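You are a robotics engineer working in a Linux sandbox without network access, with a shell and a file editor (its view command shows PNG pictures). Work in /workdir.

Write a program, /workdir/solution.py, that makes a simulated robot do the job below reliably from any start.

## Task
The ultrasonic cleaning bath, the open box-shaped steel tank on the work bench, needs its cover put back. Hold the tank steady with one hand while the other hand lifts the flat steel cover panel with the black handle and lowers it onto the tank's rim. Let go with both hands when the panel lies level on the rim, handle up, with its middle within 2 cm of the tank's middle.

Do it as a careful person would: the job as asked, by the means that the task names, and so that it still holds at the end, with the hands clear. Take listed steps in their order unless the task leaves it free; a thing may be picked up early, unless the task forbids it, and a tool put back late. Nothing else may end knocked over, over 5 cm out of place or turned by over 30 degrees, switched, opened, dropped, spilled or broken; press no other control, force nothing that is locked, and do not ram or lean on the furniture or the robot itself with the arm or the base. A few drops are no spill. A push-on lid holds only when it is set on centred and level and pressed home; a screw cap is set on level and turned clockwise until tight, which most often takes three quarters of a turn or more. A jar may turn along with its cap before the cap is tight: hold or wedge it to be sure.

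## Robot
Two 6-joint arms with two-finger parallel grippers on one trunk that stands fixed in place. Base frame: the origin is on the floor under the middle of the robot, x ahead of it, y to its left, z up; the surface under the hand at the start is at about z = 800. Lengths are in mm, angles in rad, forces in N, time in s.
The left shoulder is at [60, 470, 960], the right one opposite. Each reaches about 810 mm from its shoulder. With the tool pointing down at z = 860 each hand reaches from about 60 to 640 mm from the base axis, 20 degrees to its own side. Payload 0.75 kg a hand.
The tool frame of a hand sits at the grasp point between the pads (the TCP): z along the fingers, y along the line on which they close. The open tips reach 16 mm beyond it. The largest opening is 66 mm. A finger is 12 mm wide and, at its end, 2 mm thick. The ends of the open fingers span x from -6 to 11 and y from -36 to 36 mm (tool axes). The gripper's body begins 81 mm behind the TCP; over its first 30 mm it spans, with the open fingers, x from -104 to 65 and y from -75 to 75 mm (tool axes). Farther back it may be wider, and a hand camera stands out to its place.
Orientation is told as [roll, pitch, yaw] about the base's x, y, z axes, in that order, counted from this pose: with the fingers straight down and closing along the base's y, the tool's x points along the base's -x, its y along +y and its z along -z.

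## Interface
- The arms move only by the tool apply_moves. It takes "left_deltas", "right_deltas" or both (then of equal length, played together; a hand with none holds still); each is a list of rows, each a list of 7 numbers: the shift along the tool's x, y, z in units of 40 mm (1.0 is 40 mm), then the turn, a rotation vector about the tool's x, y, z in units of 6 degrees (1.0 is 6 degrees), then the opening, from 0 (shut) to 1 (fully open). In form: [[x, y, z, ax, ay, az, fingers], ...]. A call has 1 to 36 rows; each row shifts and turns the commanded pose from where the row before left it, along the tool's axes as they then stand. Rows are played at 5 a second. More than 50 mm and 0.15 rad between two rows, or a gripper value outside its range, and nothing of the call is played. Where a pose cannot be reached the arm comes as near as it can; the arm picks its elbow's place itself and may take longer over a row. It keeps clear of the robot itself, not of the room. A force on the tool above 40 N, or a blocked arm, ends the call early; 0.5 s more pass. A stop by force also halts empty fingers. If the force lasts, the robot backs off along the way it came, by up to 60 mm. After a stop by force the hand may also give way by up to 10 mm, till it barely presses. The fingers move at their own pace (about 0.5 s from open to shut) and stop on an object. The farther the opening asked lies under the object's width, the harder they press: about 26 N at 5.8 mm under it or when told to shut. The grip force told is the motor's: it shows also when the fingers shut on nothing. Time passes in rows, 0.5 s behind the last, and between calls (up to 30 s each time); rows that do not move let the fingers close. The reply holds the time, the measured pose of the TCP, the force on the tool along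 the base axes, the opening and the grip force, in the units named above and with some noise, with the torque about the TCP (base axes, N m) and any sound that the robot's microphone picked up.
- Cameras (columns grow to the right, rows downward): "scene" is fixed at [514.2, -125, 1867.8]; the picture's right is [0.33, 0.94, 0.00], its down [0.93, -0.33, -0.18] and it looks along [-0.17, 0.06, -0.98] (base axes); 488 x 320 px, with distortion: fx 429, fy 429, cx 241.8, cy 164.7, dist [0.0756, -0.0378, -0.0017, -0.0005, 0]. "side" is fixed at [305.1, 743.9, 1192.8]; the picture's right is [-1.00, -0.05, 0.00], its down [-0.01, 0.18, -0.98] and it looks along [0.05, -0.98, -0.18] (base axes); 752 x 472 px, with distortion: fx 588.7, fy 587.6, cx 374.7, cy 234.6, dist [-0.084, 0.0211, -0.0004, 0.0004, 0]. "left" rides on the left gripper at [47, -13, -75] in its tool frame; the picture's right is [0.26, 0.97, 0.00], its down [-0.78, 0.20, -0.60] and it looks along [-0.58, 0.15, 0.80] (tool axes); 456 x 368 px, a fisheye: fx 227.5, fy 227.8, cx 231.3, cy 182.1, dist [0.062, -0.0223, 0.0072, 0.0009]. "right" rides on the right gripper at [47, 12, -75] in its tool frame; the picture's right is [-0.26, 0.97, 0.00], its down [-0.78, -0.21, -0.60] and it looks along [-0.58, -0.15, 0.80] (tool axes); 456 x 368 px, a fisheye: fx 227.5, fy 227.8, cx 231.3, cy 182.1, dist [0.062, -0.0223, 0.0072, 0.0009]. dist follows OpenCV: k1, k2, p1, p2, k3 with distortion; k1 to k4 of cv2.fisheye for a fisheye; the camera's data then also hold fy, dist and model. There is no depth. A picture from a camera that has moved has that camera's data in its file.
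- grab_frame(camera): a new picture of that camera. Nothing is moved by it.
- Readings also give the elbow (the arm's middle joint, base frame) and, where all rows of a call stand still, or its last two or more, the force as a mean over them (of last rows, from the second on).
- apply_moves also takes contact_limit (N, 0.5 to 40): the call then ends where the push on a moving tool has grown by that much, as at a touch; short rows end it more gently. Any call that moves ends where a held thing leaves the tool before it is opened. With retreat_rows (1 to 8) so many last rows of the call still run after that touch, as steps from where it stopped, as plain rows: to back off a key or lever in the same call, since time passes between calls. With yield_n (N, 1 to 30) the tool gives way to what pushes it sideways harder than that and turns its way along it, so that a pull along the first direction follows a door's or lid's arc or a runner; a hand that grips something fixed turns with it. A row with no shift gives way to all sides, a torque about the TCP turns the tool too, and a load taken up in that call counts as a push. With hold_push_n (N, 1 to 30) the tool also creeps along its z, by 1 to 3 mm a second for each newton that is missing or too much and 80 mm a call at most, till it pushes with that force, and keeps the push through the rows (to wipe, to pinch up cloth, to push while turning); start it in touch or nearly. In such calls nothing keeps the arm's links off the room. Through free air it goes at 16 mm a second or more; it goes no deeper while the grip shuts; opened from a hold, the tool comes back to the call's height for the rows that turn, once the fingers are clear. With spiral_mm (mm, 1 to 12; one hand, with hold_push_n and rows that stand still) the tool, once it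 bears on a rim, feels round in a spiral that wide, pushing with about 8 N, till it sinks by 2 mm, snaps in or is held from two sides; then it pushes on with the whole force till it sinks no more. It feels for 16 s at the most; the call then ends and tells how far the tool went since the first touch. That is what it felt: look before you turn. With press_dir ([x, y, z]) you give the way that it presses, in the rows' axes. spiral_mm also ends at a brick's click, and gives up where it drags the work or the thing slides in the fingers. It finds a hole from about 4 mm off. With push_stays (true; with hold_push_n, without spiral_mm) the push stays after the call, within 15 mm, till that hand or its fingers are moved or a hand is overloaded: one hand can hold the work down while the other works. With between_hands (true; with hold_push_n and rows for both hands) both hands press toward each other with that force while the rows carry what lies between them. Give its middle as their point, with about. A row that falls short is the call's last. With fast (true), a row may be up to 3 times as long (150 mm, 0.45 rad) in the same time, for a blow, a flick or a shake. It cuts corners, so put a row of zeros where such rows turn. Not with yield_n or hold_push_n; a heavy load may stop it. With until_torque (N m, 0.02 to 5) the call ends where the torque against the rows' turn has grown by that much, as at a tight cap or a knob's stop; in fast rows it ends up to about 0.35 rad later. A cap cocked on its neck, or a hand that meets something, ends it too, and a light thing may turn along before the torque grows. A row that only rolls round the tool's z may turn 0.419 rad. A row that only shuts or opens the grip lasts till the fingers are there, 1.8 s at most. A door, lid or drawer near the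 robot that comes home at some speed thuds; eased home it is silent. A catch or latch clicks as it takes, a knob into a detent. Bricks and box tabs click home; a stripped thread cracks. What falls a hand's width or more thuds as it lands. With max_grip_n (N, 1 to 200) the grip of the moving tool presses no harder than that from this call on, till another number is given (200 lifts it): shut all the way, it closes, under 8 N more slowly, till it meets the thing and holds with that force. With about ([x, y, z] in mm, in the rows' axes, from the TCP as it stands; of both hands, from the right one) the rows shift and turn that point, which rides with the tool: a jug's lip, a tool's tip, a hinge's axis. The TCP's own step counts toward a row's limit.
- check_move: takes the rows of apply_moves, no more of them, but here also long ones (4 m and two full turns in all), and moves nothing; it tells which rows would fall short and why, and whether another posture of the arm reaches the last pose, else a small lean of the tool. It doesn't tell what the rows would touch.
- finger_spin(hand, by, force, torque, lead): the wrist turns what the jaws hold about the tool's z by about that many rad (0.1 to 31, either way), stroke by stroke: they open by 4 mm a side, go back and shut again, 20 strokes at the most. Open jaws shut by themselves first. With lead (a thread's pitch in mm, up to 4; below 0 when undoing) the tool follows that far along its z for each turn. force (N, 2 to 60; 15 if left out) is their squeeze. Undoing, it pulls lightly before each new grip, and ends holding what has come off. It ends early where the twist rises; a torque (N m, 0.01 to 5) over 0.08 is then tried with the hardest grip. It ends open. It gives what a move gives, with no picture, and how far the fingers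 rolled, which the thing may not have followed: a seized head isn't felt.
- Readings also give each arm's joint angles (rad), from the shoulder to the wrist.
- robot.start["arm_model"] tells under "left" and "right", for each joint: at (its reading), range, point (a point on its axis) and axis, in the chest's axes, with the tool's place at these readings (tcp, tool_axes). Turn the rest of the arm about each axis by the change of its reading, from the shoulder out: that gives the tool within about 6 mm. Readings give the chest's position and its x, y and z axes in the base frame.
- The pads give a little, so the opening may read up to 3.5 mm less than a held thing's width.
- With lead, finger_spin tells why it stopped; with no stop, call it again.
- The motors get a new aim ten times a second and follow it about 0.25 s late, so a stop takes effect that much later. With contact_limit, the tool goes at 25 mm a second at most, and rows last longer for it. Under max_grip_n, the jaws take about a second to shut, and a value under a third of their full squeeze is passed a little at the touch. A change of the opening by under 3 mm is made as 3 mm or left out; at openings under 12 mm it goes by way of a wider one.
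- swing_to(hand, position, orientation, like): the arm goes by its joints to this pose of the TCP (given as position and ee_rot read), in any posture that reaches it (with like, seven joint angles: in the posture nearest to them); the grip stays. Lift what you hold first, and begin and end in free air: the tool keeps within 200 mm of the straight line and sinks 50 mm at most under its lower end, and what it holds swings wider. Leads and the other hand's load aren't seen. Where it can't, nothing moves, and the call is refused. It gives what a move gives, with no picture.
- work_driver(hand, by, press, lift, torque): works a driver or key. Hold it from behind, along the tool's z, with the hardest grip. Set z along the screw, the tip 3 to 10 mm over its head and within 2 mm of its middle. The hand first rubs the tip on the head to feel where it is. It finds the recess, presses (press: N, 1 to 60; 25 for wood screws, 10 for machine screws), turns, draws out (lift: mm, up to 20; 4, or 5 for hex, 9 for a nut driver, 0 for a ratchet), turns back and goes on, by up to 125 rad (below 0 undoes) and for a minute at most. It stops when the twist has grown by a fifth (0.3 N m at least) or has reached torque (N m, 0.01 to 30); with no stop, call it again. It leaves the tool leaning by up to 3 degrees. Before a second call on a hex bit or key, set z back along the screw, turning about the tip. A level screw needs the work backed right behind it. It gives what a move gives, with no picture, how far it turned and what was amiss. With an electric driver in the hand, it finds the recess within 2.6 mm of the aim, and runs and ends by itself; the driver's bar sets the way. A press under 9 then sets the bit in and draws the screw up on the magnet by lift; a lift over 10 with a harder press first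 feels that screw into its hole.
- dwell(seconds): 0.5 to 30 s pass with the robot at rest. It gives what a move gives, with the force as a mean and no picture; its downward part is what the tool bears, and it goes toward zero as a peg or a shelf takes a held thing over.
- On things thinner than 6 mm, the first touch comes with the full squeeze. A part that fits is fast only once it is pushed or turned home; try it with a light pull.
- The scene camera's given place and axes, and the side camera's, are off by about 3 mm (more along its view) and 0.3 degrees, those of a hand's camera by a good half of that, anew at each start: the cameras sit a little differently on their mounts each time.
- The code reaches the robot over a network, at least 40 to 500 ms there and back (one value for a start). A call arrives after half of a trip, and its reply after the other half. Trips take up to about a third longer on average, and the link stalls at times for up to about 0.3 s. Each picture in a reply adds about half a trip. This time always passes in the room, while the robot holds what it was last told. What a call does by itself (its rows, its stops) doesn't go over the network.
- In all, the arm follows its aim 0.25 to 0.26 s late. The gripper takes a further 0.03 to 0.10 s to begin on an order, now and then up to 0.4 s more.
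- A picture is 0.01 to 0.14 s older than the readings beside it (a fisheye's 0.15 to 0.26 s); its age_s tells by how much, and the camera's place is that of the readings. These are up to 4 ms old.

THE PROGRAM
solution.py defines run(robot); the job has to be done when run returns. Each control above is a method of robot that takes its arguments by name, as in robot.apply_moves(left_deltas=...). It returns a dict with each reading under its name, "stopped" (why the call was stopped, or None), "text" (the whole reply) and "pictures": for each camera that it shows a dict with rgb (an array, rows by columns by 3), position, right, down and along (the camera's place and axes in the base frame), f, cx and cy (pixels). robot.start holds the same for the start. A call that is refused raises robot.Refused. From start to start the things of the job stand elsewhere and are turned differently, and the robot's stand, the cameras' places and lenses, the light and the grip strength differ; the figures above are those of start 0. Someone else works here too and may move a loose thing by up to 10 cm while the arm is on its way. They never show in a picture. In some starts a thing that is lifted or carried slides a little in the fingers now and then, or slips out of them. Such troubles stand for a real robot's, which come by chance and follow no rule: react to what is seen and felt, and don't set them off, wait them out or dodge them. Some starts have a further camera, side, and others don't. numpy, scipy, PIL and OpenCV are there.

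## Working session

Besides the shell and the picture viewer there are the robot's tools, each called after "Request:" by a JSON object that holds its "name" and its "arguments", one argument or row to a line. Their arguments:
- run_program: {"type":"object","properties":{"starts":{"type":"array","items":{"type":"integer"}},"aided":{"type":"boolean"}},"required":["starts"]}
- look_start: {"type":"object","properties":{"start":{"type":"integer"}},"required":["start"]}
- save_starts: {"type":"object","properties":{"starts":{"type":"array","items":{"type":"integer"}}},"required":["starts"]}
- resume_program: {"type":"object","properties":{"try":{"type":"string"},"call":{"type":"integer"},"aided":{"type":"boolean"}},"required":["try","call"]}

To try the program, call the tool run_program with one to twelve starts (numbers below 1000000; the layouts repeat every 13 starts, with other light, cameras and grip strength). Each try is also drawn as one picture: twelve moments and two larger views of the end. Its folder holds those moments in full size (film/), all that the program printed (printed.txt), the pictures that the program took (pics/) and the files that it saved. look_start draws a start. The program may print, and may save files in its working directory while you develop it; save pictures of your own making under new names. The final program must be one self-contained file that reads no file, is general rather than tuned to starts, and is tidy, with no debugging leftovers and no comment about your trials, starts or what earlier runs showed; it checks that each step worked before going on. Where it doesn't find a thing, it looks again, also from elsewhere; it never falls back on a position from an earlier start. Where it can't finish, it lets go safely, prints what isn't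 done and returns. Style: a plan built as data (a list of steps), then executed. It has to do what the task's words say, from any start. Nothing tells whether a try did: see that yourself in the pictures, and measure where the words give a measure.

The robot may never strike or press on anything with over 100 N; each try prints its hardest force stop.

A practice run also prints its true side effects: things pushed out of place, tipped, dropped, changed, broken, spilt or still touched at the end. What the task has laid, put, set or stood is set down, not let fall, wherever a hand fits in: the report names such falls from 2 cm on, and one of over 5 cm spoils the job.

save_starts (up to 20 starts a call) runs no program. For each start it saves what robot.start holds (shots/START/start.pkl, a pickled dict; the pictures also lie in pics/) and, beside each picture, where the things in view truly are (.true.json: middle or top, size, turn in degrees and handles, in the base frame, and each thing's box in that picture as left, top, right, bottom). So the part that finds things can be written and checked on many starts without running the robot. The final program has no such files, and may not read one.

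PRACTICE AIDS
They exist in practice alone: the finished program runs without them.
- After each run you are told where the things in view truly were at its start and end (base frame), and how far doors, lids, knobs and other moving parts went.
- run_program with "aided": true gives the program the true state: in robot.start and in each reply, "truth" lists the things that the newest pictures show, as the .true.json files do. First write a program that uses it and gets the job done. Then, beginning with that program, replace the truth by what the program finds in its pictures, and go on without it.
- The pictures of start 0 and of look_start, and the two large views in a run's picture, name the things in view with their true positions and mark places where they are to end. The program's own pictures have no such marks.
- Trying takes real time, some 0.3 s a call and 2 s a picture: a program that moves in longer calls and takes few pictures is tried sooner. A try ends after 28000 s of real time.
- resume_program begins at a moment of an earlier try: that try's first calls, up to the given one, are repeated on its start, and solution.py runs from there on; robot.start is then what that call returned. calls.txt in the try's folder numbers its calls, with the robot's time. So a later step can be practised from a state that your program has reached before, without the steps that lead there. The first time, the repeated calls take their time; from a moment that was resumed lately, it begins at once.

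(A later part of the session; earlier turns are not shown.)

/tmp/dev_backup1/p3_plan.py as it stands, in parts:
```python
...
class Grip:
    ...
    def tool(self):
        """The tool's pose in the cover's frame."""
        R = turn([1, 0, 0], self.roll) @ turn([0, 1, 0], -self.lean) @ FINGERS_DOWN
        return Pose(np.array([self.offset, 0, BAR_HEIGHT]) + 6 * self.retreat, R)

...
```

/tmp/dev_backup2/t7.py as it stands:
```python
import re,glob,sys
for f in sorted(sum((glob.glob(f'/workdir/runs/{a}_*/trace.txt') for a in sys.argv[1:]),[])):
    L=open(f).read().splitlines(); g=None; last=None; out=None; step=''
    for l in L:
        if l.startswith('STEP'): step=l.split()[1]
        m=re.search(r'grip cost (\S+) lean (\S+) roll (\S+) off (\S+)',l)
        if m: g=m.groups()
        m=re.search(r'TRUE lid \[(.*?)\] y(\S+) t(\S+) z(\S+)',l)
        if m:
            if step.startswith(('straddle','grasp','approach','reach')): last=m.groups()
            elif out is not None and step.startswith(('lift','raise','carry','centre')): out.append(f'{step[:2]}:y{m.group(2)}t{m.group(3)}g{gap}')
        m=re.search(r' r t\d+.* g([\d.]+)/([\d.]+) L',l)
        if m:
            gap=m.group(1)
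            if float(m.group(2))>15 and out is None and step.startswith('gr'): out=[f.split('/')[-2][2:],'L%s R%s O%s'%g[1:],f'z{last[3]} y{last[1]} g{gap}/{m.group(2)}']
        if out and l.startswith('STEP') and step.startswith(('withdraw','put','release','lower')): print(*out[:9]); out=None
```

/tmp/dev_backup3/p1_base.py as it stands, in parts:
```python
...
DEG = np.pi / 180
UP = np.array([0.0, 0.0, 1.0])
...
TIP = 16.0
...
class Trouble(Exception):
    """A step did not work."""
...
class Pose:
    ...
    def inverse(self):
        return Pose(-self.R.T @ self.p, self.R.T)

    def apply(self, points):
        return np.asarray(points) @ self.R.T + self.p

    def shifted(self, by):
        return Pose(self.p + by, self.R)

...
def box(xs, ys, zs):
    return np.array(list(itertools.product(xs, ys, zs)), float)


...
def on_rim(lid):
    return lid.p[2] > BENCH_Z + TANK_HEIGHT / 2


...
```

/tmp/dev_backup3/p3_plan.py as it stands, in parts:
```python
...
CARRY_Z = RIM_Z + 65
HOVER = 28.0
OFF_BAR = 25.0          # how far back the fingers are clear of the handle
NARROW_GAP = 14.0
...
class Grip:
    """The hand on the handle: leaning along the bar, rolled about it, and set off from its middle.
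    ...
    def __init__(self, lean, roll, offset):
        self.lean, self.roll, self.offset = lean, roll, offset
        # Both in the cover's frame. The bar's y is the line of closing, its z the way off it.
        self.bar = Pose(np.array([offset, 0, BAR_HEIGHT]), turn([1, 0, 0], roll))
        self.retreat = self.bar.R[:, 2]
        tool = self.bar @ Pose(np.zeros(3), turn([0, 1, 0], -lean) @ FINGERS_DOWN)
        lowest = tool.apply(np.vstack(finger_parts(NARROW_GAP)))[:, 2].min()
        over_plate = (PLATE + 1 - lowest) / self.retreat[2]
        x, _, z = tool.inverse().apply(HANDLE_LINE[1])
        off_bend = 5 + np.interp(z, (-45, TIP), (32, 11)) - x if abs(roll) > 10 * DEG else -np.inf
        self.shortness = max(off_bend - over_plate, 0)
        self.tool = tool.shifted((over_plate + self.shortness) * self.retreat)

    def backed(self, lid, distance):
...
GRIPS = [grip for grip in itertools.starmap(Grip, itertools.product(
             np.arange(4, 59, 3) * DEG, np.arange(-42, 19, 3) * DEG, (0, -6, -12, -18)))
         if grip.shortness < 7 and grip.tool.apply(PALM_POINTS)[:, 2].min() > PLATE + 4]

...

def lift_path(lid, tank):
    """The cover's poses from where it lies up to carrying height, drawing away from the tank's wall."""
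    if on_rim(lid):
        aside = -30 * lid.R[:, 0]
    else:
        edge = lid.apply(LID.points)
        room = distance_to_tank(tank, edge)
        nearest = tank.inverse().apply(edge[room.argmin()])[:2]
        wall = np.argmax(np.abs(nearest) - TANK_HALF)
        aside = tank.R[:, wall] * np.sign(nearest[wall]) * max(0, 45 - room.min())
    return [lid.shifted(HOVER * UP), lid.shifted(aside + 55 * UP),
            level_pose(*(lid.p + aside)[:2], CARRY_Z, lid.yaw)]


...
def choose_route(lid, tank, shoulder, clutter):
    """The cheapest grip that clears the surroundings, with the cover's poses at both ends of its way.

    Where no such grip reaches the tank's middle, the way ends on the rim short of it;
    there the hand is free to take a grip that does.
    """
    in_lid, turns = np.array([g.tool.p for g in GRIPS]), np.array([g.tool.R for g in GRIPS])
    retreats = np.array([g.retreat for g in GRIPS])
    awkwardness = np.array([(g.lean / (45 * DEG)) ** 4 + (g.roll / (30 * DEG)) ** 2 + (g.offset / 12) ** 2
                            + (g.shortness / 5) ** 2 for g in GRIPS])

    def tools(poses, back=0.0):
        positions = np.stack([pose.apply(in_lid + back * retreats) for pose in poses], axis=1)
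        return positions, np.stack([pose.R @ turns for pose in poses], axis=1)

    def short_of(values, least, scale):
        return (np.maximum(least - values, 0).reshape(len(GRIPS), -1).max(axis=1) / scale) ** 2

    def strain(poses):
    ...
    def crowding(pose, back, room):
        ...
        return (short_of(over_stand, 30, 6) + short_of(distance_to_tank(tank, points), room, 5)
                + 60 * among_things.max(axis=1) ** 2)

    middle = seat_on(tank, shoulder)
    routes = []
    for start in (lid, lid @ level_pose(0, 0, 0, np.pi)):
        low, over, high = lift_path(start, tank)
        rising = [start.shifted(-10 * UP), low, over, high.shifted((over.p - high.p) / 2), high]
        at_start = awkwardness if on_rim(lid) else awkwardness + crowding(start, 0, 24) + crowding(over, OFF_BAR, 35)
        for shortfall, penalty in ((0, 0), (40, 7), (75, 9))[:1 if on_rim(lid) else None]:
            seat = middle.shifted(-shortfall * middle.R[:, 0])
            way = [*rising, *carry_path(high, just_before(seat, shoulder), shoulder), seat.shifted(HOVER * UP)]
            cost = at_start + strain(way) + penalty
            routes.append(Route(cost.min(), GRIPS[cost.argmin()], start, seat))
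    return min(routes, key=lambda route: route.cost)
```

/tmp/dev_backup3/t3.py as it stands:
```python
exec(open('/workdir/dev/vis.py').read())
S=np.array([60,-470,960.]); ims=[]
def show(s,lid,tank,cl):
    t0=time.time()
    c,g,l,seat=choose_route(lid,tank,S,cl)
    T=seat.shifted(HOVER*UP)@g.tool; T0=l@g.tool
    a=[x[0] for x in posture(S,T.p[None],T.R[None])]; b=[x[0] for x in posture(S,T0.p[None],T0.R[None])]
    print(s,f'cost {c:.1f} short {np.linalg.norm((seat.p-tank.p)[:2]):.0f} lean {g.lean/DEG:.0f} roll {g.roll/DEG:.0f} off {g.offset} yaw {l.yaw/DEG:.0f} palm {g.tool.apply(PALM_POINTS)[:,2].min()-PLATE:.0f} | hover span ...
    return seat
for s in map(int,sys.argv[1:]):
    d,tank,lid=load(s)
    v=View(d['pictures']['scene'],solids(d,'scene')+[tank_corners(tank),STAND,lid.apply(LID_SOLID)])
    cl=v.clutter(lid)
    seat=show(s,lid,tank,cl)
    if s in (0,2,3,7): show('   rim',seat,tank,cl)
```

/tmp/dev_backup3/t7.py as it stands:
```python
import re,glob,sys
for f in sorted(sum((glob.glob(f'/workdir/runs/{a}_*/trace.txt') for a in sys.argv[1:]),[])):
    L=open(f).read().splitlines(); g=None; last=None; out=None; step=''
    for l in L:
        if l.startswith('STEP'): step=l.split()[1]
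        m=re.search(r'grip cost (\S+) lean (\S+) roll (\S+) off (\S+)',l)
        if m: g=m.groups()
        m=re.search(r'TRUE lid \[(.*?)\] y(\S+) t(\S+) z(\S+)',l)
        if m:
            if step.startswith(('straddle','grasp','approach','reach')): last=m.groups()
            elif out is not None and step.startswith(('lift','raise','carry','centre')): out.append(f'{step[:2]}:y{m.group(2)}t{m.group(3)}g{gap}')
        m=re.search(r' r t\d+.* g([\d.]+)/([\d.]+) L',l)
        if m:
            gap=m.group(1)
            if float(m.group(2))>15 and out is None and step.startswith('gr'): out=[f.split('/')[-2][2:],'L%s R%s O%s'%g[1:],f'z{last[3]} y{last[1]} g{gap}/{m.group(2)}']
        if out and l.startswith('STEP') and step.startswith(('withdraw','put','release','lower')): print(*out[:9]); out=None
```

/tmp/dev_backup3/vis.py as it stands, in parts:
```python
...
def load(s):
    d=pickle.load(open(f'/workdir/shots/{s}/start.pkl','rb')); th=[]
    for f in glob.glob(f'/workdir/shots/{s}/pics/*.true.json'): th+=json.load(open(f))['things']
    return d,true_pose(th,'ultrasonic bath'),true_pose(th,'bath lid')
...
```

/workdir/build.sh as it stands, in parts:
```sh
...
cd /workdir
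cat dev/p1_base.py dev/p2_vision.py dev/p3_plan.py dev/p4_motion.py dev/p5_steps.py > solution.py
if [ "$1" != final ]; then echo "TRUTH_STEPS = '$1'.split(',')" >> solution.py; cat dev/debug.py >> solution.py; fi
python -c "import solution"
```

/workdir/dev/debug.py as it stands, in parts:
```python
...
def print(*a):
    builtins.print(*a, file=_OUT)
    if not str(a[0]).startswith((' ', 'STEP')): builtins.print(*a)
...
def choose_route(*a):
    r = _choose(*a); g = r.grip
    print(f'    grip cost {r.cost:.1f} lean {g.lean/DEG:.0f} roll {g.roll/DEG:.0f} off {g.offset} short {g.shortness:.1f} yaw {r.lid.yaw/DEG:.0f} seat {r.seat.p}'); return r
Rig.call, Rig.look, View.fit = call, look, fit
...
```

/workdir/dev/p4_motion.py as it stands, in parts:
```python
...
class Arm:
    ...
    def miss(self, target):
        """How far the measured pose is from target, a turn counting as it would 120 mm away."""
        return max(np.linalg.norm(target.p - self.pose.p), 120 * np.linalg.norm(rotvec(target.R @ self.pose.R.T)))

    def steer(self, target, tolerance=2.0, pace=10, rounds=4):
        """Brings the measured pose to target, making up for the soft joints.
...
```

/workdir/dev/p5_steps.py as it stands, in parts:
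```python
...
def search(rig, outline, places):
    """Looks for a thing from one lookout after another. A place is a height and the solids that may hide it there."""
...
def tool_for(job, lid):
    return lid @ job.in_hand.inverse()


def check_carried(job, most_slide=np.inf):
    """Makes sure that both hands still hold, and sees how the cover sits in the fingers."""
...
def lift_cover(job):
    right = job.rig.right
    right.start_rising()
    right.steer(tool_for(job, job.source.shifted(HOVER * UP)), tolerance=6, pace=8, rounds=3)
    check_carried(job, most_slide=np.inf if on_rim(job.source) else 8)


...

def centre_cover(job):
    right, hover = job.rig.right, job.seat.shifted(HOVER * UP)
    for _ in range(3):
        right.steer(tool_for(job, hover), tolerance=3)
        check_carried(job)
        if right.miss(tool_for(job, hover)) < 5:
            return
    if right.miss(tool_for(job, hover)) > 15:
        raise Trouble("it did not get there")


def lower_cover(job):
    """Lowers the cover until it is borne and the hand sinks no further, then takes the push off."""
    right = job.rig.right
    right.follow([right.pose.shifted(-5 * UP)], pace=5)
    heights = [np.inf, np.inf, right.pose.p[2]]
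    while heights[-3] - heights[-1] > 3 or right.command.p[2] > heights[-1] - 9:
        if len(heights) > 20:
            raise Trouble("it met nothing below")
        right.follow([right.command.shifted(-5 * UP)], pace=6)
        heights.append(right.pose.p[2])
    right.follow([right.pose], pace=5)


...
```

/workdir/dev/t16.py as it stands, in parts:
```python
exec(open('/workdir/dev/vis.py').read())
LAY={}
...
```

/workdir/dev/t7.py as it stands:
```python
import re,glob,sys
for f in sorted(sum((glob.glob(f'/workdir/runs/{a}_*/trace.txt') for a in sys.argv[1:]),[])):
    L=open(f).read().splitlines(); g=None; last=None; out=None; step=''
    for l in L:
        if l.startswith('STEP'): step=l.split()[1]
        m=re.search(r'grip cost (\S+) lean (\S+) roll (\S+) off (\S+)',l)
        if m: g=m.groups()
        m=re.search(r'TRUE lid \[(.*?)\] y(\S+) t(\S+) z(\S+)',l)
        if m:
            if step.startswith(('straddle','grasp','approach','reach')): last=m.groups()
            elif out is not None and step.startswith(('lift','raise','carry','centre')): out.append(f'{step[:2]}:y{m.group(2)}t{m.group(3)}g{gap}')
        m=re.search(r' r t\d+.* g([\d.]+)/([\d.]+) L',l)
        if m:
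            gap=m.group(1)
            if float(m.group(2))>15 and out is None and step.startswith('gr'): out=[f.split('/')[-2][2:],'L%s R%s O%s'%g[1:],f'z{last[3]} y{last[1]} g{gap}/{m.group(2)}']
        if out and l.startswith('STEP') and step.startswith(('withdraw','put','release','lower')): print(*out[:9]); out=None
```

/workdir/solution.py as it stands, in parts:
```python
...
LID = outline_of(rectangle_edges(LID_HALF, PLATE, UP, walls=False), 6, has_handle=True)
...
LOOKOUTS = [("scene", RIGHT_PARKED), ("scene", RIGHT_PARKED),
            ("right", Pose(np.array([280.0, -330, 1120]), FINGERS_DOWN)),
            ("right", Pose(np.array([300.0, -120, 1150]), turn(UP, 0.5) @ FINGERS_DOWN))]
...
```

```bash
cd /workdir && for s in 549 510; do f=runs/018_start$s/trace.txt; echo == $s; grep "grip cost" $f; n=$(grep -n "held thing left" $f | head -1| cut -d: -f1); sed -n "$((n-14)),$((n))p" $f | cut -c1-175; sed -n "$n,\$p" $f | grep -m1 "TRUE" | cut -c1-150; done; python dev/t7.py 013 014 018 | cut -c1-120 | awk '$6 ~ /z980/ || $5 ~ /z980/ || /z98/'
```

```text
== 549
    grip cost 11.3 lean 52 roll -9 off -6 short 0.0 yaw -3 seat [447.8  76.3 980. ]
    grip cost 8.8 lean 58 roll -33 off -6 short 5.9 yaw 90 seat [448.  151.3 980. ]
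    grip cost 8.5 lean 49 roll -39 off -12 short 5.4 yaw 88 seat [448.  151.3 980. ]
  AT grip_handle [443.8  79.  979.3] 89.5 [0.5 0.3] seat [444.7 152.  978.9] 89.1 SLIDE [ 0.9 -0.7  1.2] [ 0.  -0.4 -0.3]
STEP lift_cover
  lift_cover r t154 n2 p[ 440.8   72.2 1010.2] lag[ 2.1 -0.1 17.1] [ 1.6 -1.  -0.1] F[-7.4 -7.9 -1.5] |11| sp514 g7.5/19.7 L40.3/7.5 
  lift_cover r t156 n2 p[ 440.5   72.2 1010.4] lag[ 2.1 -0.5 21.9] [ 2.1 -1.2 -0.3] F[-11.5 -10.6  -3.4] |16| sp514 g7.5/20.5 L40.3/7.1 
  lift_cover r t157 n2 p[ 440.4   72.6 1011.4] lag[ 1.8 -1.4 25.9] [ 2.1 -1.6 -0.2] F[-0.7 -0.5 -3.1] |3| sp514 g7.5/19.7 L40.3/7.1 
  lift_cover r t158 n2 p[ 440.8   72.1 1011.6] lag[ 1.1 -1.4 30.7] [ 2.5 -1.6 -0.2] F[ 0.7  0.6 -4.7] |5| sp514 g7.5/20.4 L40.3/7.6 
  lift_cover r t159 n2 p[ 441.1   71.7 1012.1] lag[ 0.4 -1.5 35.2] [ 2.8 -2.1 -0.5] F[-1.5 -0.5 -7.3] |7| sp515 g7.5/20.1 L40.3/8.2 
  lift_cover r t160 n2 p[ 441.2   71.7 1012.5] lag[-0.1 -2.1 39.8] [ 3.  -2.6 -0.2] F[ 6.3  5.9 -6.9] |11| sp515 g7.5/19.9 L40.3/7.4 
  lift_cover r t162 n2 p[ 441.2   71.4 1013.5] lag[-0.5 -2.3 43.8] [ 3.4 -2.7 -0.4] F[ 4.8  4.8 -8.6] |11| sp515 g7.5/20.1 L40.3/7.2 
  lift_cover r t163 n5 p[ 443.1   72.  1037.1] lag[-3.2 -2.  44.9] [ 3.4 -2.4  0.2] F[  0.2   0.2 -10.1] |10| sp522 g7.5/20.4 L40.3/7.7 
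    look 22 right TRUE lid [452.0, 75.0, 1022.0] y89 t0 z1006  tank [449.0, 150.0, 890.0] y90 t0 z800
    fit 22 right LID p[ 447.3   78.2 1006.2] y89.8 up[-0.2 -0.3] d[ 0.6 -0.5 -0.1] m0.92 n50 h1.00 M66
  AT lift_cover [ 447.3   78.2 1006.2] 89.8 [-0.2 -0.3] seat [444.7 152.  978.9] 89.1 SLIDE [ 0.2 -1.   0.8] [-0.3 -1.3  0. ]
STEP centre_cover
  centre_cov r t167 n10 p[ 440.8  143.1 1039.3] lag[-1.1  2.3 14.6] [ 1.2 -0.7  0. ] F[-14.1 -16.5  -6.3] |23| sp576 g0.0/15.8 L40.3/7.5 stopped in row 10 (right hand): the he
    look 23 scene TRUE lid [459.0, 132.0, 996.0] y89 t0 z980  tank [449.0, 150.0, 890.0] y90 t0 z800
== 510
    grip cost 11.7 lean 55 roll -9 off -6 short 0.0 yaw -4 seat [456.7  75.  980. ]
    grip cost 10.4 lean 58 roll -33 off -6 short 5.9 yaw 91 seat [456.9 150.  980. ]
    grip cost 10.4 lean 58 roll -33 off -6 short 5.9 yaw 89 seat [456.9 150.  980. ]
  straddle_h r t153 n3 p[ 449.    73.3 1017.8] lag[-1.7  1.2 14.5] [ 1.2 -0.7 -0. ] F[-3.8 -4.8  0.2] |6| sp522 g13.9/0.1 L37.8/6.5 
  straddle_h r t155 n3 p[ 449.2   74.4 1018.4] lag[ 2.1 -0.2  9.1] [ 0.9 -0.7 -0.2] F[-6.7 -5.6  2.1] |9| sp522 g13.9/0.0 L37.8/6.4 
  straddle_h r t156 n3 p[ 452.1   73.5 1011.6] lag[ 3.1 -0.7 10.5] [ 0.9 -0.8 -0.4] F[-8.4 -8.6  1.8] |12| sp522 g13.9/0.0 L37.8/6.3 
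STEP grip_handle
  grip_handl r t158 n4 p[ 453.1   73.3 1012. ] lag[ 2.1 -0.5 10.1] [ 1.  -0.7 -0.3] F[-8.8 -9.7  0.9] |13| sp523 g7.3/25.2 L37.6/7.2 
  AT grip_handle [456.8  78.8 980.8] 90.5 [-0.2  0.3] seat [441.7 151.2 980.3] 89.4 SLIDE [-0.3 -0.5  0.8] [-0.1 -0.  -0.1]
STEP lift_cover
  lift_cover r t159 n2 p[ 453.4   73.3 1012.1] lag[ 1.5 -0.9 15. ] [ 1.3 -0.8 -0.4] F[-8.2 -7.1 -0.7] |11| sp523 g7.3/24.6 L37.6/7.3 
  lift_cover r t160 n2 p[ 453.6   73.3 1012.3] lag[ 1.  -1.3 19.8] [ 1.6 -0.8 -0.4] F[4.3 4.5 0.5] |6| sp523 g7.3/25.2 L37.6/7.7 
  lift_cover r t161 n2 p[ 453.7   73.3 1012.5] lag[ 0.6 -1.8 24.6] [ 2.1 -1.2 -0.3] F[-0.8  1.8 -1.9] |3| sp523 g7.3/25.0 L37.4/7.0 
  lift_cover r t163 n2 p[ 453.6   73.5 1013.6] lag[ 0.3 -2.5 28.5] [ 1.9 -1.7 -0.4] F[ 7.4  7.6 -3.4] |11| sp523 g7.3/24.9 L37.4/6.7 
  lift_cover r t164 n2 p[ 453.9   73.  1013.2] lag[-0.3 -2.5 33.9] [ 2.5 -2.  -0.2] F[11.7 12.6 -4. ] |18| sp523 g7.3/25.2 L37.4/7.0 
  lift_cover r t165 n2 p[ 453.7   72.6 1013.2] lag[-0.5 -2.6 38.9] [ 2.9 -2.3 -0.3] F[ 4.2  7.4 -6.9] |11| sp523 g7.3/25.5 L37.4/7.8 
  lift_cover r t166 n2 p[ 453.4   72.1 1017.7] lag[-0.6 -2.7 39.4] [ 2.9 -2.3 -0.4] F[15.  15.  -5.6] |22| sp523 g7.3/24.9 L37.4/6.3 
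  lift_cover r t168 n4 p[ 455.7   72.  1042.3] lag[-3.2 -1.4 37.1] [ 2.7 -1.9  0.1] F[-3.  -1.7 -2.1] |4| sp531 g0.0/19.8 L37.4/6.0 stopped in row 4 (right hand): the held thi
    look 22 scene TRUE lid [471.0, 75.0, 996.0] y90 t0 z980  tank [449.0, 150.0, 890.0] y90 t0 z800
3_start35 L58 R-33 O-6 z980 y89 g7.2/29.4 li:y87t0g7.2 ce:y88t3g7.2
3_start36 L52 R-36 O-6 z980 y-89 g7.1/33.0 li:y-89t0g7.1
3_start36 L49 R-39 O-12 z980 y-88 g7.1/33.1 li:y-88t0g7.1 ce:y-90t1g7.1
3_start39 L43 R-30 O0 z980 y89 g7.2/33.4 li:y88t0g7.2 ce:y88t1g7.2
3_start41 L37 R-24 O0 z980 y94 g5.4/33.4 li:y93t1g5.3 ce:y90t0g5.3
4_start42 L58 R-33 O-6 z980 y90 g7.1/33.1 li:y88t0g7.1 ce:y88t1g7.1
4_start45 L46 R-30 O0 z980 y-91 g7.1/21.5 li:y-91t0g7.1 ce:y-91t1g7.1
4_start46 L52 R-36 O-6 z980 y87 g7.4/19.7 li:y87t1g7.4 ce:y91t1g7.4
8_start510 L58 R-33 O-6 z980 y91 g7.3/25.2
8_start510 L58 R-33 O-6 z980 y90 g7.3/24.6 li:y89t0g7.3 ce:y89t1g7.3
8_start543 L52 R-36 O-6 z980 y-90 g7.0/33.3 li:y-90t0g7.0 ce:y-90t2g7.0
8_start549 L58 R-33 O-6 z980 y90 g7.5/19.9 li:y89t0g7.5
8_start549 L49 R-39 O-12 z980 y89 g7.5/20.1 li:y88t0g7.5 ce:y90t1g7.5
```

```bash
cd /workdir && cat > dev/t17.py <<'E'
import sys,glob,re
exec(open('/workdir/dev/vis.py').read())
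for pre in sys.argv[1:]:
  for f in sorted(glob.glob(f'runs/{pre}_start*/trace.txt')):
    out='';
    for l in open(f):
        m=re.search(r'grip cost \S+ lean (\S+) roll (\S+) off (\S+)',l)
        if m:
            g=Grip(float(m[1])*DEG,float(m[2])*DEG,float(m[3]))
            tips=g.bar.inverse().apply(g.tool.apply(box((-3,11),(0,),(TIP,))))[:,2]
            cur=f' || L{m[1]} R{m[2]} depth {-tips.min():.0f}:'
        m=re.search(r'AT (\w\w)\w+ .*SLIDE \[(.*?)\] \[(.*?)\]',l)
        if m and m[1] in('gr','li','ra','ca','ce'):
            p=np.array(m[2].split(),float); r=np.array(m[3].split(),float)
            if m[1]=='gr': out+=cur
            out+=f' {p[2]:.0f}'+(f'/{r[1]:.0f}°' if abs(r[1])>3 else '')
        if 'held thing left' in l and l.startswith('Could'): out+=' SLIP'
    print(f.split('/')[1][1:].replace('_start',':'),out)
E
python dev/t17.py 010 011 012 013 014 018
```

```text
10:0  || L52 R-6 depth 20: 1 2 2 1 1
10:11  || L49 R-36 depth 16: 1 0 -0 0 1 || L55 R-30 depth 10: 2 -0/5° -8/4°
10:7  || L52 R-30 depth 11: 3 3 2 2 2 || L49 R-36 depth 14: 0 0 -0
10:9  || L58 R-24 depth 9: -0 2 3 4 3 || L46 R-39 depth 12: -0 0 0
11:16  || L58 R-24 depth 9: 0 -2 -0 -1 -1 || L49 R-36 depth 12: 0 0 0
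11:21  || L37 R-21 depth 19: -1 0 1 1 1
11:22  || L55 R-21 depth 14: 0 2 2 1/3° 1/3° || L55 R-30 depth 10: -2 -5 0
11:23  || L52 R-33 depth 13: 0 0 0 0 1 || L46 R-39 depth 15: 2 3 3
11:26  || L28 R-18 depth 19: -0 -1 -1 -0 -0 || L49 R-27 depth 18: 3 4 3
11:30  || L43 R-33 depth 19: 0 1 1 1 1
11:31  || L37 R-21 depth 19: 0 0 -0 0 1 || L37 R-21 depth 19: 1 1 0
11:33  || L55 R-3 depth 20: 0 0 0/-3° 0/-3° 0/-4° || L52 R-33 depth 13: 1 1/5° -1/10° || L46 R-39 depth 18: 0 2/5° 2/6°
12:10  || L43 R-42 depth 16: -0 -0 -0 1 1 || L49 R-39 depth 14: -0 -2 -2
12:11  || L49 R-36 depth 19: -0 -1 -1 -3 -2 || L49 R-39 depth 14: -2 -5 -4
12:23  || L52 R-33 depth 15: 1 1 1 2 2 || L43 R-42 depth 16: -0 -1 -1
12:33  || L55 R-3 depth 20: 1 1 1 2 2 || L49 R-36 depth 16: 1 0 -0
12:7  || L55 R-27 depth 12: -1 -2 -2 -1 -2
12:9  || L49 R-15 depth 19: 2 2 2 2 2 || L58 R-33 depth 11: -1 -0 -0
13:34  || L40 R-18 depth 19: -0 -0 -0 -2/-7° -1/-8°
13:35  || L52 R-15 depth 18: -1 -2 -2 -2 -2 || L58 R-33 depth 11: -3 -8 -9
13:36  || L52 R-15 depth 18: -0 0 -0 -0 1 || L52 R-36 depth 15: 0 -0 SLIP || L49 R-39 depth 14: -1 -1 -2
13:37  || L49 R-39 depth 14: -0 0 0 -0 0
13:38  || L55 R-6 depth 20: 2 2 2 2 2
13:39  || L31 R-15 depth 19: 1 1 1 1 1 || L43 R-30 depth 18: -0 -0 0
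13:40  || L52 R-21 depth 18: -3 -3 -4 -4 -4
13:41  || L46 R-12 depth 19: -1 -3/-6° -2/-9° -2/-14° || L37 R-24 depth 18: -0 0 0
14:42  || L52 R-9 depth 19: 0 1 1 1 1 || L58 R-33 depth 11: -0 1 0
14:43  || L43 R-33 depth 19: -1 -0 -1 0 1
14:44  || L40 R-18 depth 19: 2 2 2 2 3
14:45  || L52 R0 depth 20: -0 2 1 1 1 || L46 R-30 depth 18: 1 -0 0
14:46  || L52 R-9 depth 19: -1 -0 -0 -0 -0 || L52 R-36 depth 15: -0 -1 -1
14:47  || L40 R-21 depth 19: 3 3 4/-9° 6/-9° 5/-15°
14:49  || L43 R-42 depth 16: -1 -1 -0 -1 -0
14:50  || L52 R-36 depth 15: -0 1 -0 -2 -2
18:506  || L55 R-6 depth 20: -0 0 -0 1/6° 0/6°
18:510  || L55 R-9 depth 19: -1 -1 -1 -1 -1 || L58 R-33 depth 11: 1 SLIP || L58 R-33 depth 11: 1 1 1
18:525  || L40 R-15 depth 19: 1 2 2 2 2
18:531  || L49 R-39 depth 14: 1 2 2 1 2
18:543  || L46 R-18 depth 19: 2 2 2 2 2 || L52 R-36 depth 15: 1 -1 0
18:549  || L52 R-9 depth 19: -1 -1 -1 -1 -1 || L58 R-33 depth 11: 1 1 SLIP || L49 R-39 depth 14: 1 0 1
```

```bash
cd /workdir && python - <<'E'
p='dev/p3_plan.py'; s=open(p).read()
s=s.replace('''        self.shortness = max(off_bend - over_plate, 0)
        self.tool = tool.shifted((over_plate + self.shortness) * self.retreat)
''','''        self.tool = tool.shifted(max(over_plate, off_bend) * self.retreat)
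        self.depth = -(self.bar.inverse() @ self.tool).apply(box((-3, 11), (0,), (TIP,)))[:, 2].min()
''')
s=s.replace("if grip.shortness < 7 and","if grip.depth > 10 and")
s=s.replace('''    awkwardness = np.array([(g.lean / (45 * DEG)) ** 4 + (g.roll / (30 * DEG)) ** 2 + (g.offset / 12) ** 2
                            + (g.shortness / 5) ** 2 for g in GRIPS])
''','''    depths = np.array([g.depth for g in GRIPS])
    awkwardness = np.array([(g.lean / (45 * DEG)) ** 4 + (g.roll / (30 * DEG)) ** 2 + (g.offset / 12) ** 2 for g in GRIPS])
''')
s=s.replace('''        at_start = awkwardness if on_rim(lid) else awkwardness + crowding(start, 0, 24) + crowding(over, OFF_BAR, 35)
''','''        if on_rim(lid):
            at_start = awkwardness + short_of(depths, 18, 3.5)
        else:
            at_start = awkwardness + short_of(depths, 18, 1.5) + crowding(start, 0, 24) + crowding(over, OFF_BAR, 35)
''')
s=s.replace("seat.shifted(HOVER * UP)]\n            cost","seat.shifted(hover(lid))]\n            cost")
s=s.replace('''def lift_path(lid, tank):''','''def hover(lid):
    """How far the cover is held clear of what it was taken from or is to be set on; less for a move on the rim."""
    return (15 if on_rim(lid) else 28) * UP


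def lift_path(lid, tank):''')
s=s.replace("return [lid.shifted(HOVER * UP), ","return [lid.shifted(hover(lid)), ")
s=s.replace("HOVER = 28.0\n","")
open(p,'w').write(s)
p='dev/p5_steps.py'; s=open(p).read()
s=s.replace("job.source.shifted(HOVER * UP)","job.source.shifted(hover(job.source))")
old=s[s.index('def centre_cover'):s.index('def lower_cover')]
new='''def centre_cover(job):
    right, over_seat = job.rig.right, job.seat.shifted(hover(job.source))
    for _ in range(3):
        right.steer(tool_for(job, over_seat), tolerance=3)
        check_carried(job)
        if right.miss(tool_for(job, over_seat)) < 5:
            return
    if right.miss(tool_for(job, over_seat)) > 15:
        raise Trouble("it did not get there")


'''
s=s.replace(old,new)
open(p,'w').write(s)
p='dev/debug.py'; s=open(p).read()
s=s.replace("short {g.shortness:.1f}","depth {g.depth:.1f}")
open(p,'w').write(s)
p='dev/t3.py'; s=open(p).read()
s=s.replace("HOVER*UP","hover(lid)").replace("off {g.offset}","off {g.offset} depth {g.depth:.0f}")
open(p,'w').write(s)
E
grep -n HOVER dev/p*.py; ./build.sh none; python dev/t3.py 0 1 2 3 4 5 6 7 8 9 10 11 12 | cut -c1-110
```

```text
0 cost 11.3 short 75 lean 28 roll -18 off -12 depth 19 yaw 88 palm 52 | hover span 567 bend 1.09 | pick span 2
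   rim cost 2.1 short 0 lean 46 roll -30 off 0 depth 18 yaw 90 palm 18 | hover span 562 bend 0.62 | pick span 
1 cost 3.0 short 0 lean 52 roll -21 off 0 depth 18 yaw 7 palm 16 | hover span 569 bend 0.72 | pick span 436 be
2 cost 1.0 short 0 lean 40 roll -18 off 0 depth 19 yaw -8 palm 36 | hover span 564 bend 0.91 | pick span 409 b
   rim cost 0.9 short 0 lean 37 roll -21 off 0 depth 19 yaw 90 palm 39 | hover span 560 bend 0.87 | pick span 
3 cost 11.3 short 75 lean 52 roll -9 off -6 depth 19 yaw -3 palm 17 | hover span 565 bend 0.88 | pick span 443
   rim cost 8.7 short 0 lean 52 roll -36 off -6 depth 15 yaw 90 palm 6 | hover span 577 bend 0.53 | pick span 
4 cost 2.3 short 0 lean 43 roll -36 off 0 depth 19 yaw -8 palm 12 | hover span 562 bend 0.61 | pick span 425 b
5 cost 1.0 short 0 lean 40 roll -18 off 0 depth 19 yaw -5 palm 36 | hover span 564 bend 0.91 | pick span 342 b
6 cost 9.9 short 75 lean 34 roll -15 off 0 depth 19 yaw 91 palm 45 | hover span 567 bend 1.05 | pick span 273 
7 cost 11.2 short 75 lean 52 roll -15 off 0 depth 18 yaw -11 palm 17 | hover span 562 bend 0.87 | pick span 42
   rim cost 4.9 short 0 lean 49 roll -36 off -6 depth 16 yaw 90 palm 8 | hover span 573 bend 0.58 | pick span 
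8 cost 1.0 short 0 lean 40 roll -18 off 0 depth 19 yaw 8 palm 36 | hover span 564 bend 0.91 | pick span 356 be
9 cost 10.9 short 75 lean 49 roll -15 off 0 depth 19 yaw 6 palm 22 | hover span 567 bend 0.83 | pick span 470 
10 cost 5.7 short 0 lean 46 roll -39 off -6 depth 18 yaw 13 palm 6 | hover span 577 bend 0.60 | pick span 396 
11 cost 9.6 short 40 lean 46 roll -36 off 0 depth 19 yaw 15 palm 9 | hover span 565 bend 0.57 | pick span 475 
12 cost 8.8 short 0 lean 55 roll -6 off -12 depth 20 yaw -71 palm 11 | hover span 576 bend 0.90 | pick span 42
```

```bash
cd /workdir && python - <<'E'
import json
for t in json.load(open('shots/0/pics/000_scene.true.json'))['things']:
    if t['name'] in('ultrasonic bath','bath lid'): print(t)
E
python - <<'E'
# temporary build that skips the scene lookouts for the first search of each thing
s=open('/workdir/solution.py').read()
s+='''
_search = search
_FORCED = set()
def search(rig, outline, places):
    key = id(outline)
    full = list(LOOKOUTS)
    if key not in _FORCED or True:
        if outline is LID or key not in _FORCED: LOOKOUTS[:] = full[2:]
        _FORCED.add(key)
    try: return _search(rig, outline, places)
    finally: LOOKOUTS[:] = full
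'''
open('/workdir/solution.py','w').write(s)
E
```

```text
{'name': 'ultrasonic bath', 'centre': [448.0, 100.0, 890.0], 'size': [270.0, 176.0, 180.0], 'yaw': 90.0, 'tilt': 0, 'foot_top_z': [800.0, 980.0], 'box': [255, 119, 410, 242]}
{'name': 'bath lid', 'centre': [359.0, -299.0, 816.0], 'size': [262.0, 168.0, 31.0], 'yaw': 88.0, 'tilt': 0, 'foot_top_z': [800.0, 831.0], 'handles': [[359.0, -299.0, 826.0]], 'box': [92, 167, 214, 260]}
```

Request:
{"name": "run_program", "arguments": {
  "starts": [2,0,10],
  "aided": true
}}

```text
start 2: the program ran to its end; ended at 150 s after 95 calls; force stops 0; side effects: none; picture: runs/019_start2/film.png
truly, at the start (base frame, mm): ultrasonic bath middle [448.0, 50.0, 890.0], turned 90.0 degrees; bath lid middle [477.0, -253.0, 816.0], turned -8.0 degrees; air duster trigger key middle [300.0, -550.0, 969.0], slid to -0.0 (shut 0.0, open 2.0); macro pad b key middle [516.0, 271.0, 820.0], slid to -0.0 (shut 0.0, open 4.0); macro pad a key middle [516.0, 295.0, 820.0], slid to -0.0 (shut 0.0, open 4.0); macro pad middle [540.0, 250.0, 810.0], turned -90.0 degrees; air duster middle [342.0, -550.0, 883.0], turned 90.0 degrees
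truly, at the end (base frame, mm): ultrasonic bath middle [448.0, 50.0, 890.0], turned 90.0 degrees; bath lid middle [446.0, 46.0, 996.0], turned 91.0 degrees; macro pad d key middle [516.0, 223.0, 820.0], slid to -0.0 (shut 0.0, open 4.0); macro pad power switch middle [519.0, 198.0, 818.0], turned to -0.0 degrees (shut 0.0, open 24.0); macro pad c key middle [516.0, 247.0, 820.0], slid to -0.0 (shut 0.0, open 4.0); macro pad b key middle [516.0, 271.0, 820.0], slid to -0.0 (shut 0.0, open 4.0); macro pad a key middle [516.0, 295.0, 820.0], slid to -0.0 (shut 0.0, open 4.0); macro pad middle [540.0, 250.0, 810.0], turned -90.0 degrees; battery tester test key middle [528.0, 382.0, 822.0], slid to -0.0 (shut 0.0, open 2.0); battery tester middle [550.0, 400.0, 814.0], turned -90.0 degrees; key switch middle [650.0, 200.0, 810.0], turned -90.0 degrees; key switch middle [650.0, 240.0, 810.0], turned -90.0 degrees; switch tray middle [650.0, 240.0, 806.0], turned -90.0 degrees; key switch middle [650.0, 280.0, 810.0], turned -90.0 degrees
truly, parts that move: air duster trigger key slides from 0 (shut) to 2 (open) mm: -0 at the start, -0 to -0 on the way, -0 at the end; macro pad b key slides from 0 (shut) to 4 (open) mm: -0 at the start, -0 to -0 on the way, -0 at the end; macro pad a key slides from 0 (shut) to 4 (open) mm: -0 at the start, -0 to -0 on the way, -0 at the end; battery tester test key slides from 0 (shut) to 2 (open) mm: -0 at the start, -0 to -0 on the way, -0 at the end; macro pad d key slides from 0 (shut) to 4 (open) mm: -0 at the start, -0 to -0 on the way, -0 at the end; macro pad power switch turns from 0 (shut) to 24 (open) degrees: -0 at the start, -0 to -0 on the way, -0 at the end; macro pad c key slides from 0 (shut) to 4 (open) mm: -0 at the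 start, -0 to -0 on the way, -0 at the end; badge press ram slides from 0 (shut) to 60 (open) mm: -0 at the start, -0 to -0 on the way, -0 at the end
Done: the cover lies on the rim, 6 mm from the tank's middle.

start 0: the program ran to its end; ended at 351 s after 185 calls; force stops 0; side effects: none; picture: runs/019_start0/film.png
truly, at the start (base frame, mm): ultrasonic bath middle [448.0, 100.0, 890.0], turned 90.0 degrees; bath lid middle [359.0, -299.0, 816.0], turned 88.0 degrees; air duster trigger key middle [300.0, -500.0, 969.0], slid to -0.0 (shut 0.0, open 2.0); ultrasonic bath timer knob middle [544.0, 134.0, 832.0], turned to 0.0 degrees (shut 0.0, open 270.0); air duster middle [342.0, -500.0, 883.0], turned 90.0 degrees; badge blank middle [520.0, -370.0, 803.0], turned -90.0 degrees; macro pad c key middle [516.0, 297.0, 820.0], slid to -0.0 (shut 0.0, open 4.0); macro pad b key middle [516.0, 321.0, 820.0], slid to -0.0 (shut 0.0, open 4.0); macro pad middle [540.0, 300.0, 810.0], turned -90.0 degrees; macro pad a key middle [516.0, 345.0, 820.0], slid to -0.0 (shut 0.0, open 4.0)
truly, at the end (base frame, mm): ultrasonic bath middle [450.0, 99.0, 890.0], turned 89.0 degrees; bath lid middle [446.0, 97.0, 996.0], turned 89.0 degrees; air duster trigger key middle [300.0, -500.0, 969.0], slid to -0.0 (shut 0.0, open 2.0); air duster middle [342.0, -500.0, 883.0], turned 90.0 degrees; macro pad d key middle [516.0, 273.0, 820.0], slid to -0.0 (shut 0.0, open 4.0); macro pad c key middle [516.0, 297.0, 820.0], slid to -0.0 (shut 0.0, open 4.0); macro pad power switch middle [520.0, 248.0, 818.0], turned to -0.0 degrees (shut 0.0, open 24.0); macro pad b key middle [516.0, 321.0, 820.0], slid to -0.0 (shut 0.0, open 4.0); macro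 pad a key middle [516.0, 345.0, 820.0], slid to -0.0 (shut 0.0, open 4.0); macro pad middle [540.0, 300.0, 810.0], turned -90.0 degrees; ultrasonic bath timer knob middle [546.0, 132.0, 832.0], turned to 0.0 degrees (shut 0.0, open 270.0); battery tester test key middle [528.0, 432.0, 822.0], slid to -0.0 (shut 0.0, open 2.0); battery tester middle [550.0, 450.0, 814.0], turned -90.0 degrees; key switch middle [650.0, 250.0, 810.0], turned -90.0 degrees; key switch middle [650.0, 290.0, 810.0], turned -90.0 degrees; switch tray middle [650.0, 290.0, 806.0], turned -90.0 degrees
truly, parts that move: air duster trigger key slides from 0 (shut) to 2 (open) mm: -0 at the start, -0 to -0 on the way, -0 at the end; ultrasonic bath timer knob turns from 0 (shut) to 270 (open) degrees: 0 at the start, 0 to 0 on the way, 0 at the end; macro pad c key slides from 0 (shut) to 4 (open) mm: -0 at the start, -0 to -0 on the way, -0 at the end; macro pad b key slides from 0 (shut) to 4 (open) mm: -0 at the start, -0 to -0 on the way, -0 at the end; macro pad a key slides from 0 (shut) to 4 (open) mm: -0 at the start, -0 to -0 on the way, -0 at the end; battery tester test key slides from 0 (shut) to 2 (open) mm: -0 at the start, -0 to -0 on the way, -0 at the end; macro pad d key slides from 0 (shut) to 4 (open) mm: -0 at the start, -0 to -0 on the way, -0 at the end; macro pad power switch turns from 0 (shut) to 24 (open) degrees: -0 at the start, -0 to -0 on the way, -0 at the end
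Could not confirm that the cover is seated: it lies askew, 74 mm off the tank's middle.
Could not confirm that the cover is seated: it lies askew, 228 mm off the tank's middle.
Could not reach over the cover: there is no safe grip on it.
Could not reach over the cover: there is no safe grip on it.
Could not reach over the cover: there is no safe grip on it.
Could not reach over the cover: there is no safe grip on it.
Could not reach over the cover: there is no safe grip on it.
Could not reach over the cover: there is no safe grip on it.
Not done: reach over the cover; bring the fingers astride the handle; grip the handle; lift the cover; raise the cover above the rim; carry the cover to the tank; bring the cover over its seat; lower the cover onto the rim; nudge the cover onto its seat; let go of the cover; confirm that the cover is seated; let go of the tank; confirm that the cover has stayed seated.

start 10: the program ran to its end; ended at 265 s after 165 calls; force stops 0; side effects: none; picture: runs/019_start10/film.png
truly, at the start (base frame, mm): ultrasonic bath middle [498.0, 100.0, 890.0], turned 90.0 degrees; bath lid middle [408.0, -172.0, 816.0], turned -167.0 degrees; ultrasonic bath timer knob middle [594.0, 134.0, 832.0], turned to 0.0 degrees (shut 0.0, open 270.0); macro pad d key middle [566.0, 273.0, 820.0], slid to -0.0 (shut 0.0, open 4.0); air duster trigger key middle [350.0, -500.0, 969.0], slid to -0.0 (shut 0.0, open 2.0); macro pad c key middle [566.0, 297.0, 820.0], slid to -0.0 (shut 0.0, open 4.0); macro pad b key middle [566.0, 321.0, 820.0], slid to -0.0 (shut 0.0, open 4.0); macro pad a key middle [566.0, 345.0, 820.0], slid to -0.0 (shut 0.0, open 4.0); macro pad middle [590.0, 300.0, 810.0], turned -90.0 degrees
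truly, at the end (base frame, mm): ultrasonic bath middle [499.0, 99.0, 890.0], turned 90.0 degrees; bath lid middle [499.0, 104.0, 996.0], turned -88.0 degrees; macro pad d key middle [566.0, 273.0, 820.0], slid to -0.0 (shut 0.0, open 4.0); macro pad c key middle [566.0, 297.0, 820.0], slid to -0.0 (shut 0.0, open 4.0); macro pad power switch middle [569.0, 248.0, 818.0], turned to -0.0 degrees (shut 0.0, open 24.0); macro pad b key middle [566.0, 321.0, 820.0], slid to -0.0 (shut 0.0, open 4.0); macro pad a key middle [566.0, 345.0, 820.0], slid to -0.0 (shut 0.0, open 4.0); macro pad middle [590.0, 300.0, 810.0], turned -90.0 degrees; ultrasonic bath timer knob middle [596.0, 133.0, 832.0], turned to 0.0 degrees (shut 0.0, open 270.0); battery tester test key middle [578.0, 432.0, 822.0], slid to -0.0 (shut 0.0, open 2.0); battery tester middle [600.0, 450.0, 814.0], turned -90.0 degrees; air duster trigger key middle [350.0, -500.0, 969.0], slid to -0.0 (shut 0.0, open 2.0); key switch middle [700.0, 250.0, 810.0], turned -90.0 degrees; key switch middle [700.0, 290.0, 810.0], turned -90.0 degrees; switch tray middle [700.0, 290.0, 806.0], turned -90.0 degrees; key switch middle [700.0, 330.0, 810.0], turned -90.0 degrees
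truly, parts that move: ultrasonic bath timer knob turns from 0 (shut) to 270 (open) degrees: 0 at the start, 0 to 0 on the way, 0 at the end; macro pad d key slides from 0 (shut) to 4 (open) mm: -0 at the start, -0 to -0 on the way, -0 at the end; air duster trigger key slides from 0 (shut) to 2 (open) mm: -0 at the start, -0 to -0 on the way, -0 at the end; macro pad c key slides from 0 (shut) to 4 (open) mm: -0 at the start, -0 to -0 on the way, -0 at the end; macro pad b key slides from 0 (shut) to 4 (open) mm: -0 at the start, -0 to -0 on the way, -0 at the end; macro pad a key slides from 0 (shut) to 4 (open) mm: -0 at the start, -0 to -0 on the way, -0 at the end; battery tester test key slides from 0 (shut) to 2 (open) mm: -0 at the start, -0 to -0 on the way, -0 at the end; macro pad power switch turns from 0 (shut) to 24 (open) degrees: -0 at the start, -0 to -0 on the way, -0 at the end
Could not find the tank: it is not in sight.
Could not confirm that the cover is seated: it lies askew, 95 mm off the tank's middle.
Done: the cover lies on the rim, 8 mm from the tank's middle.
```

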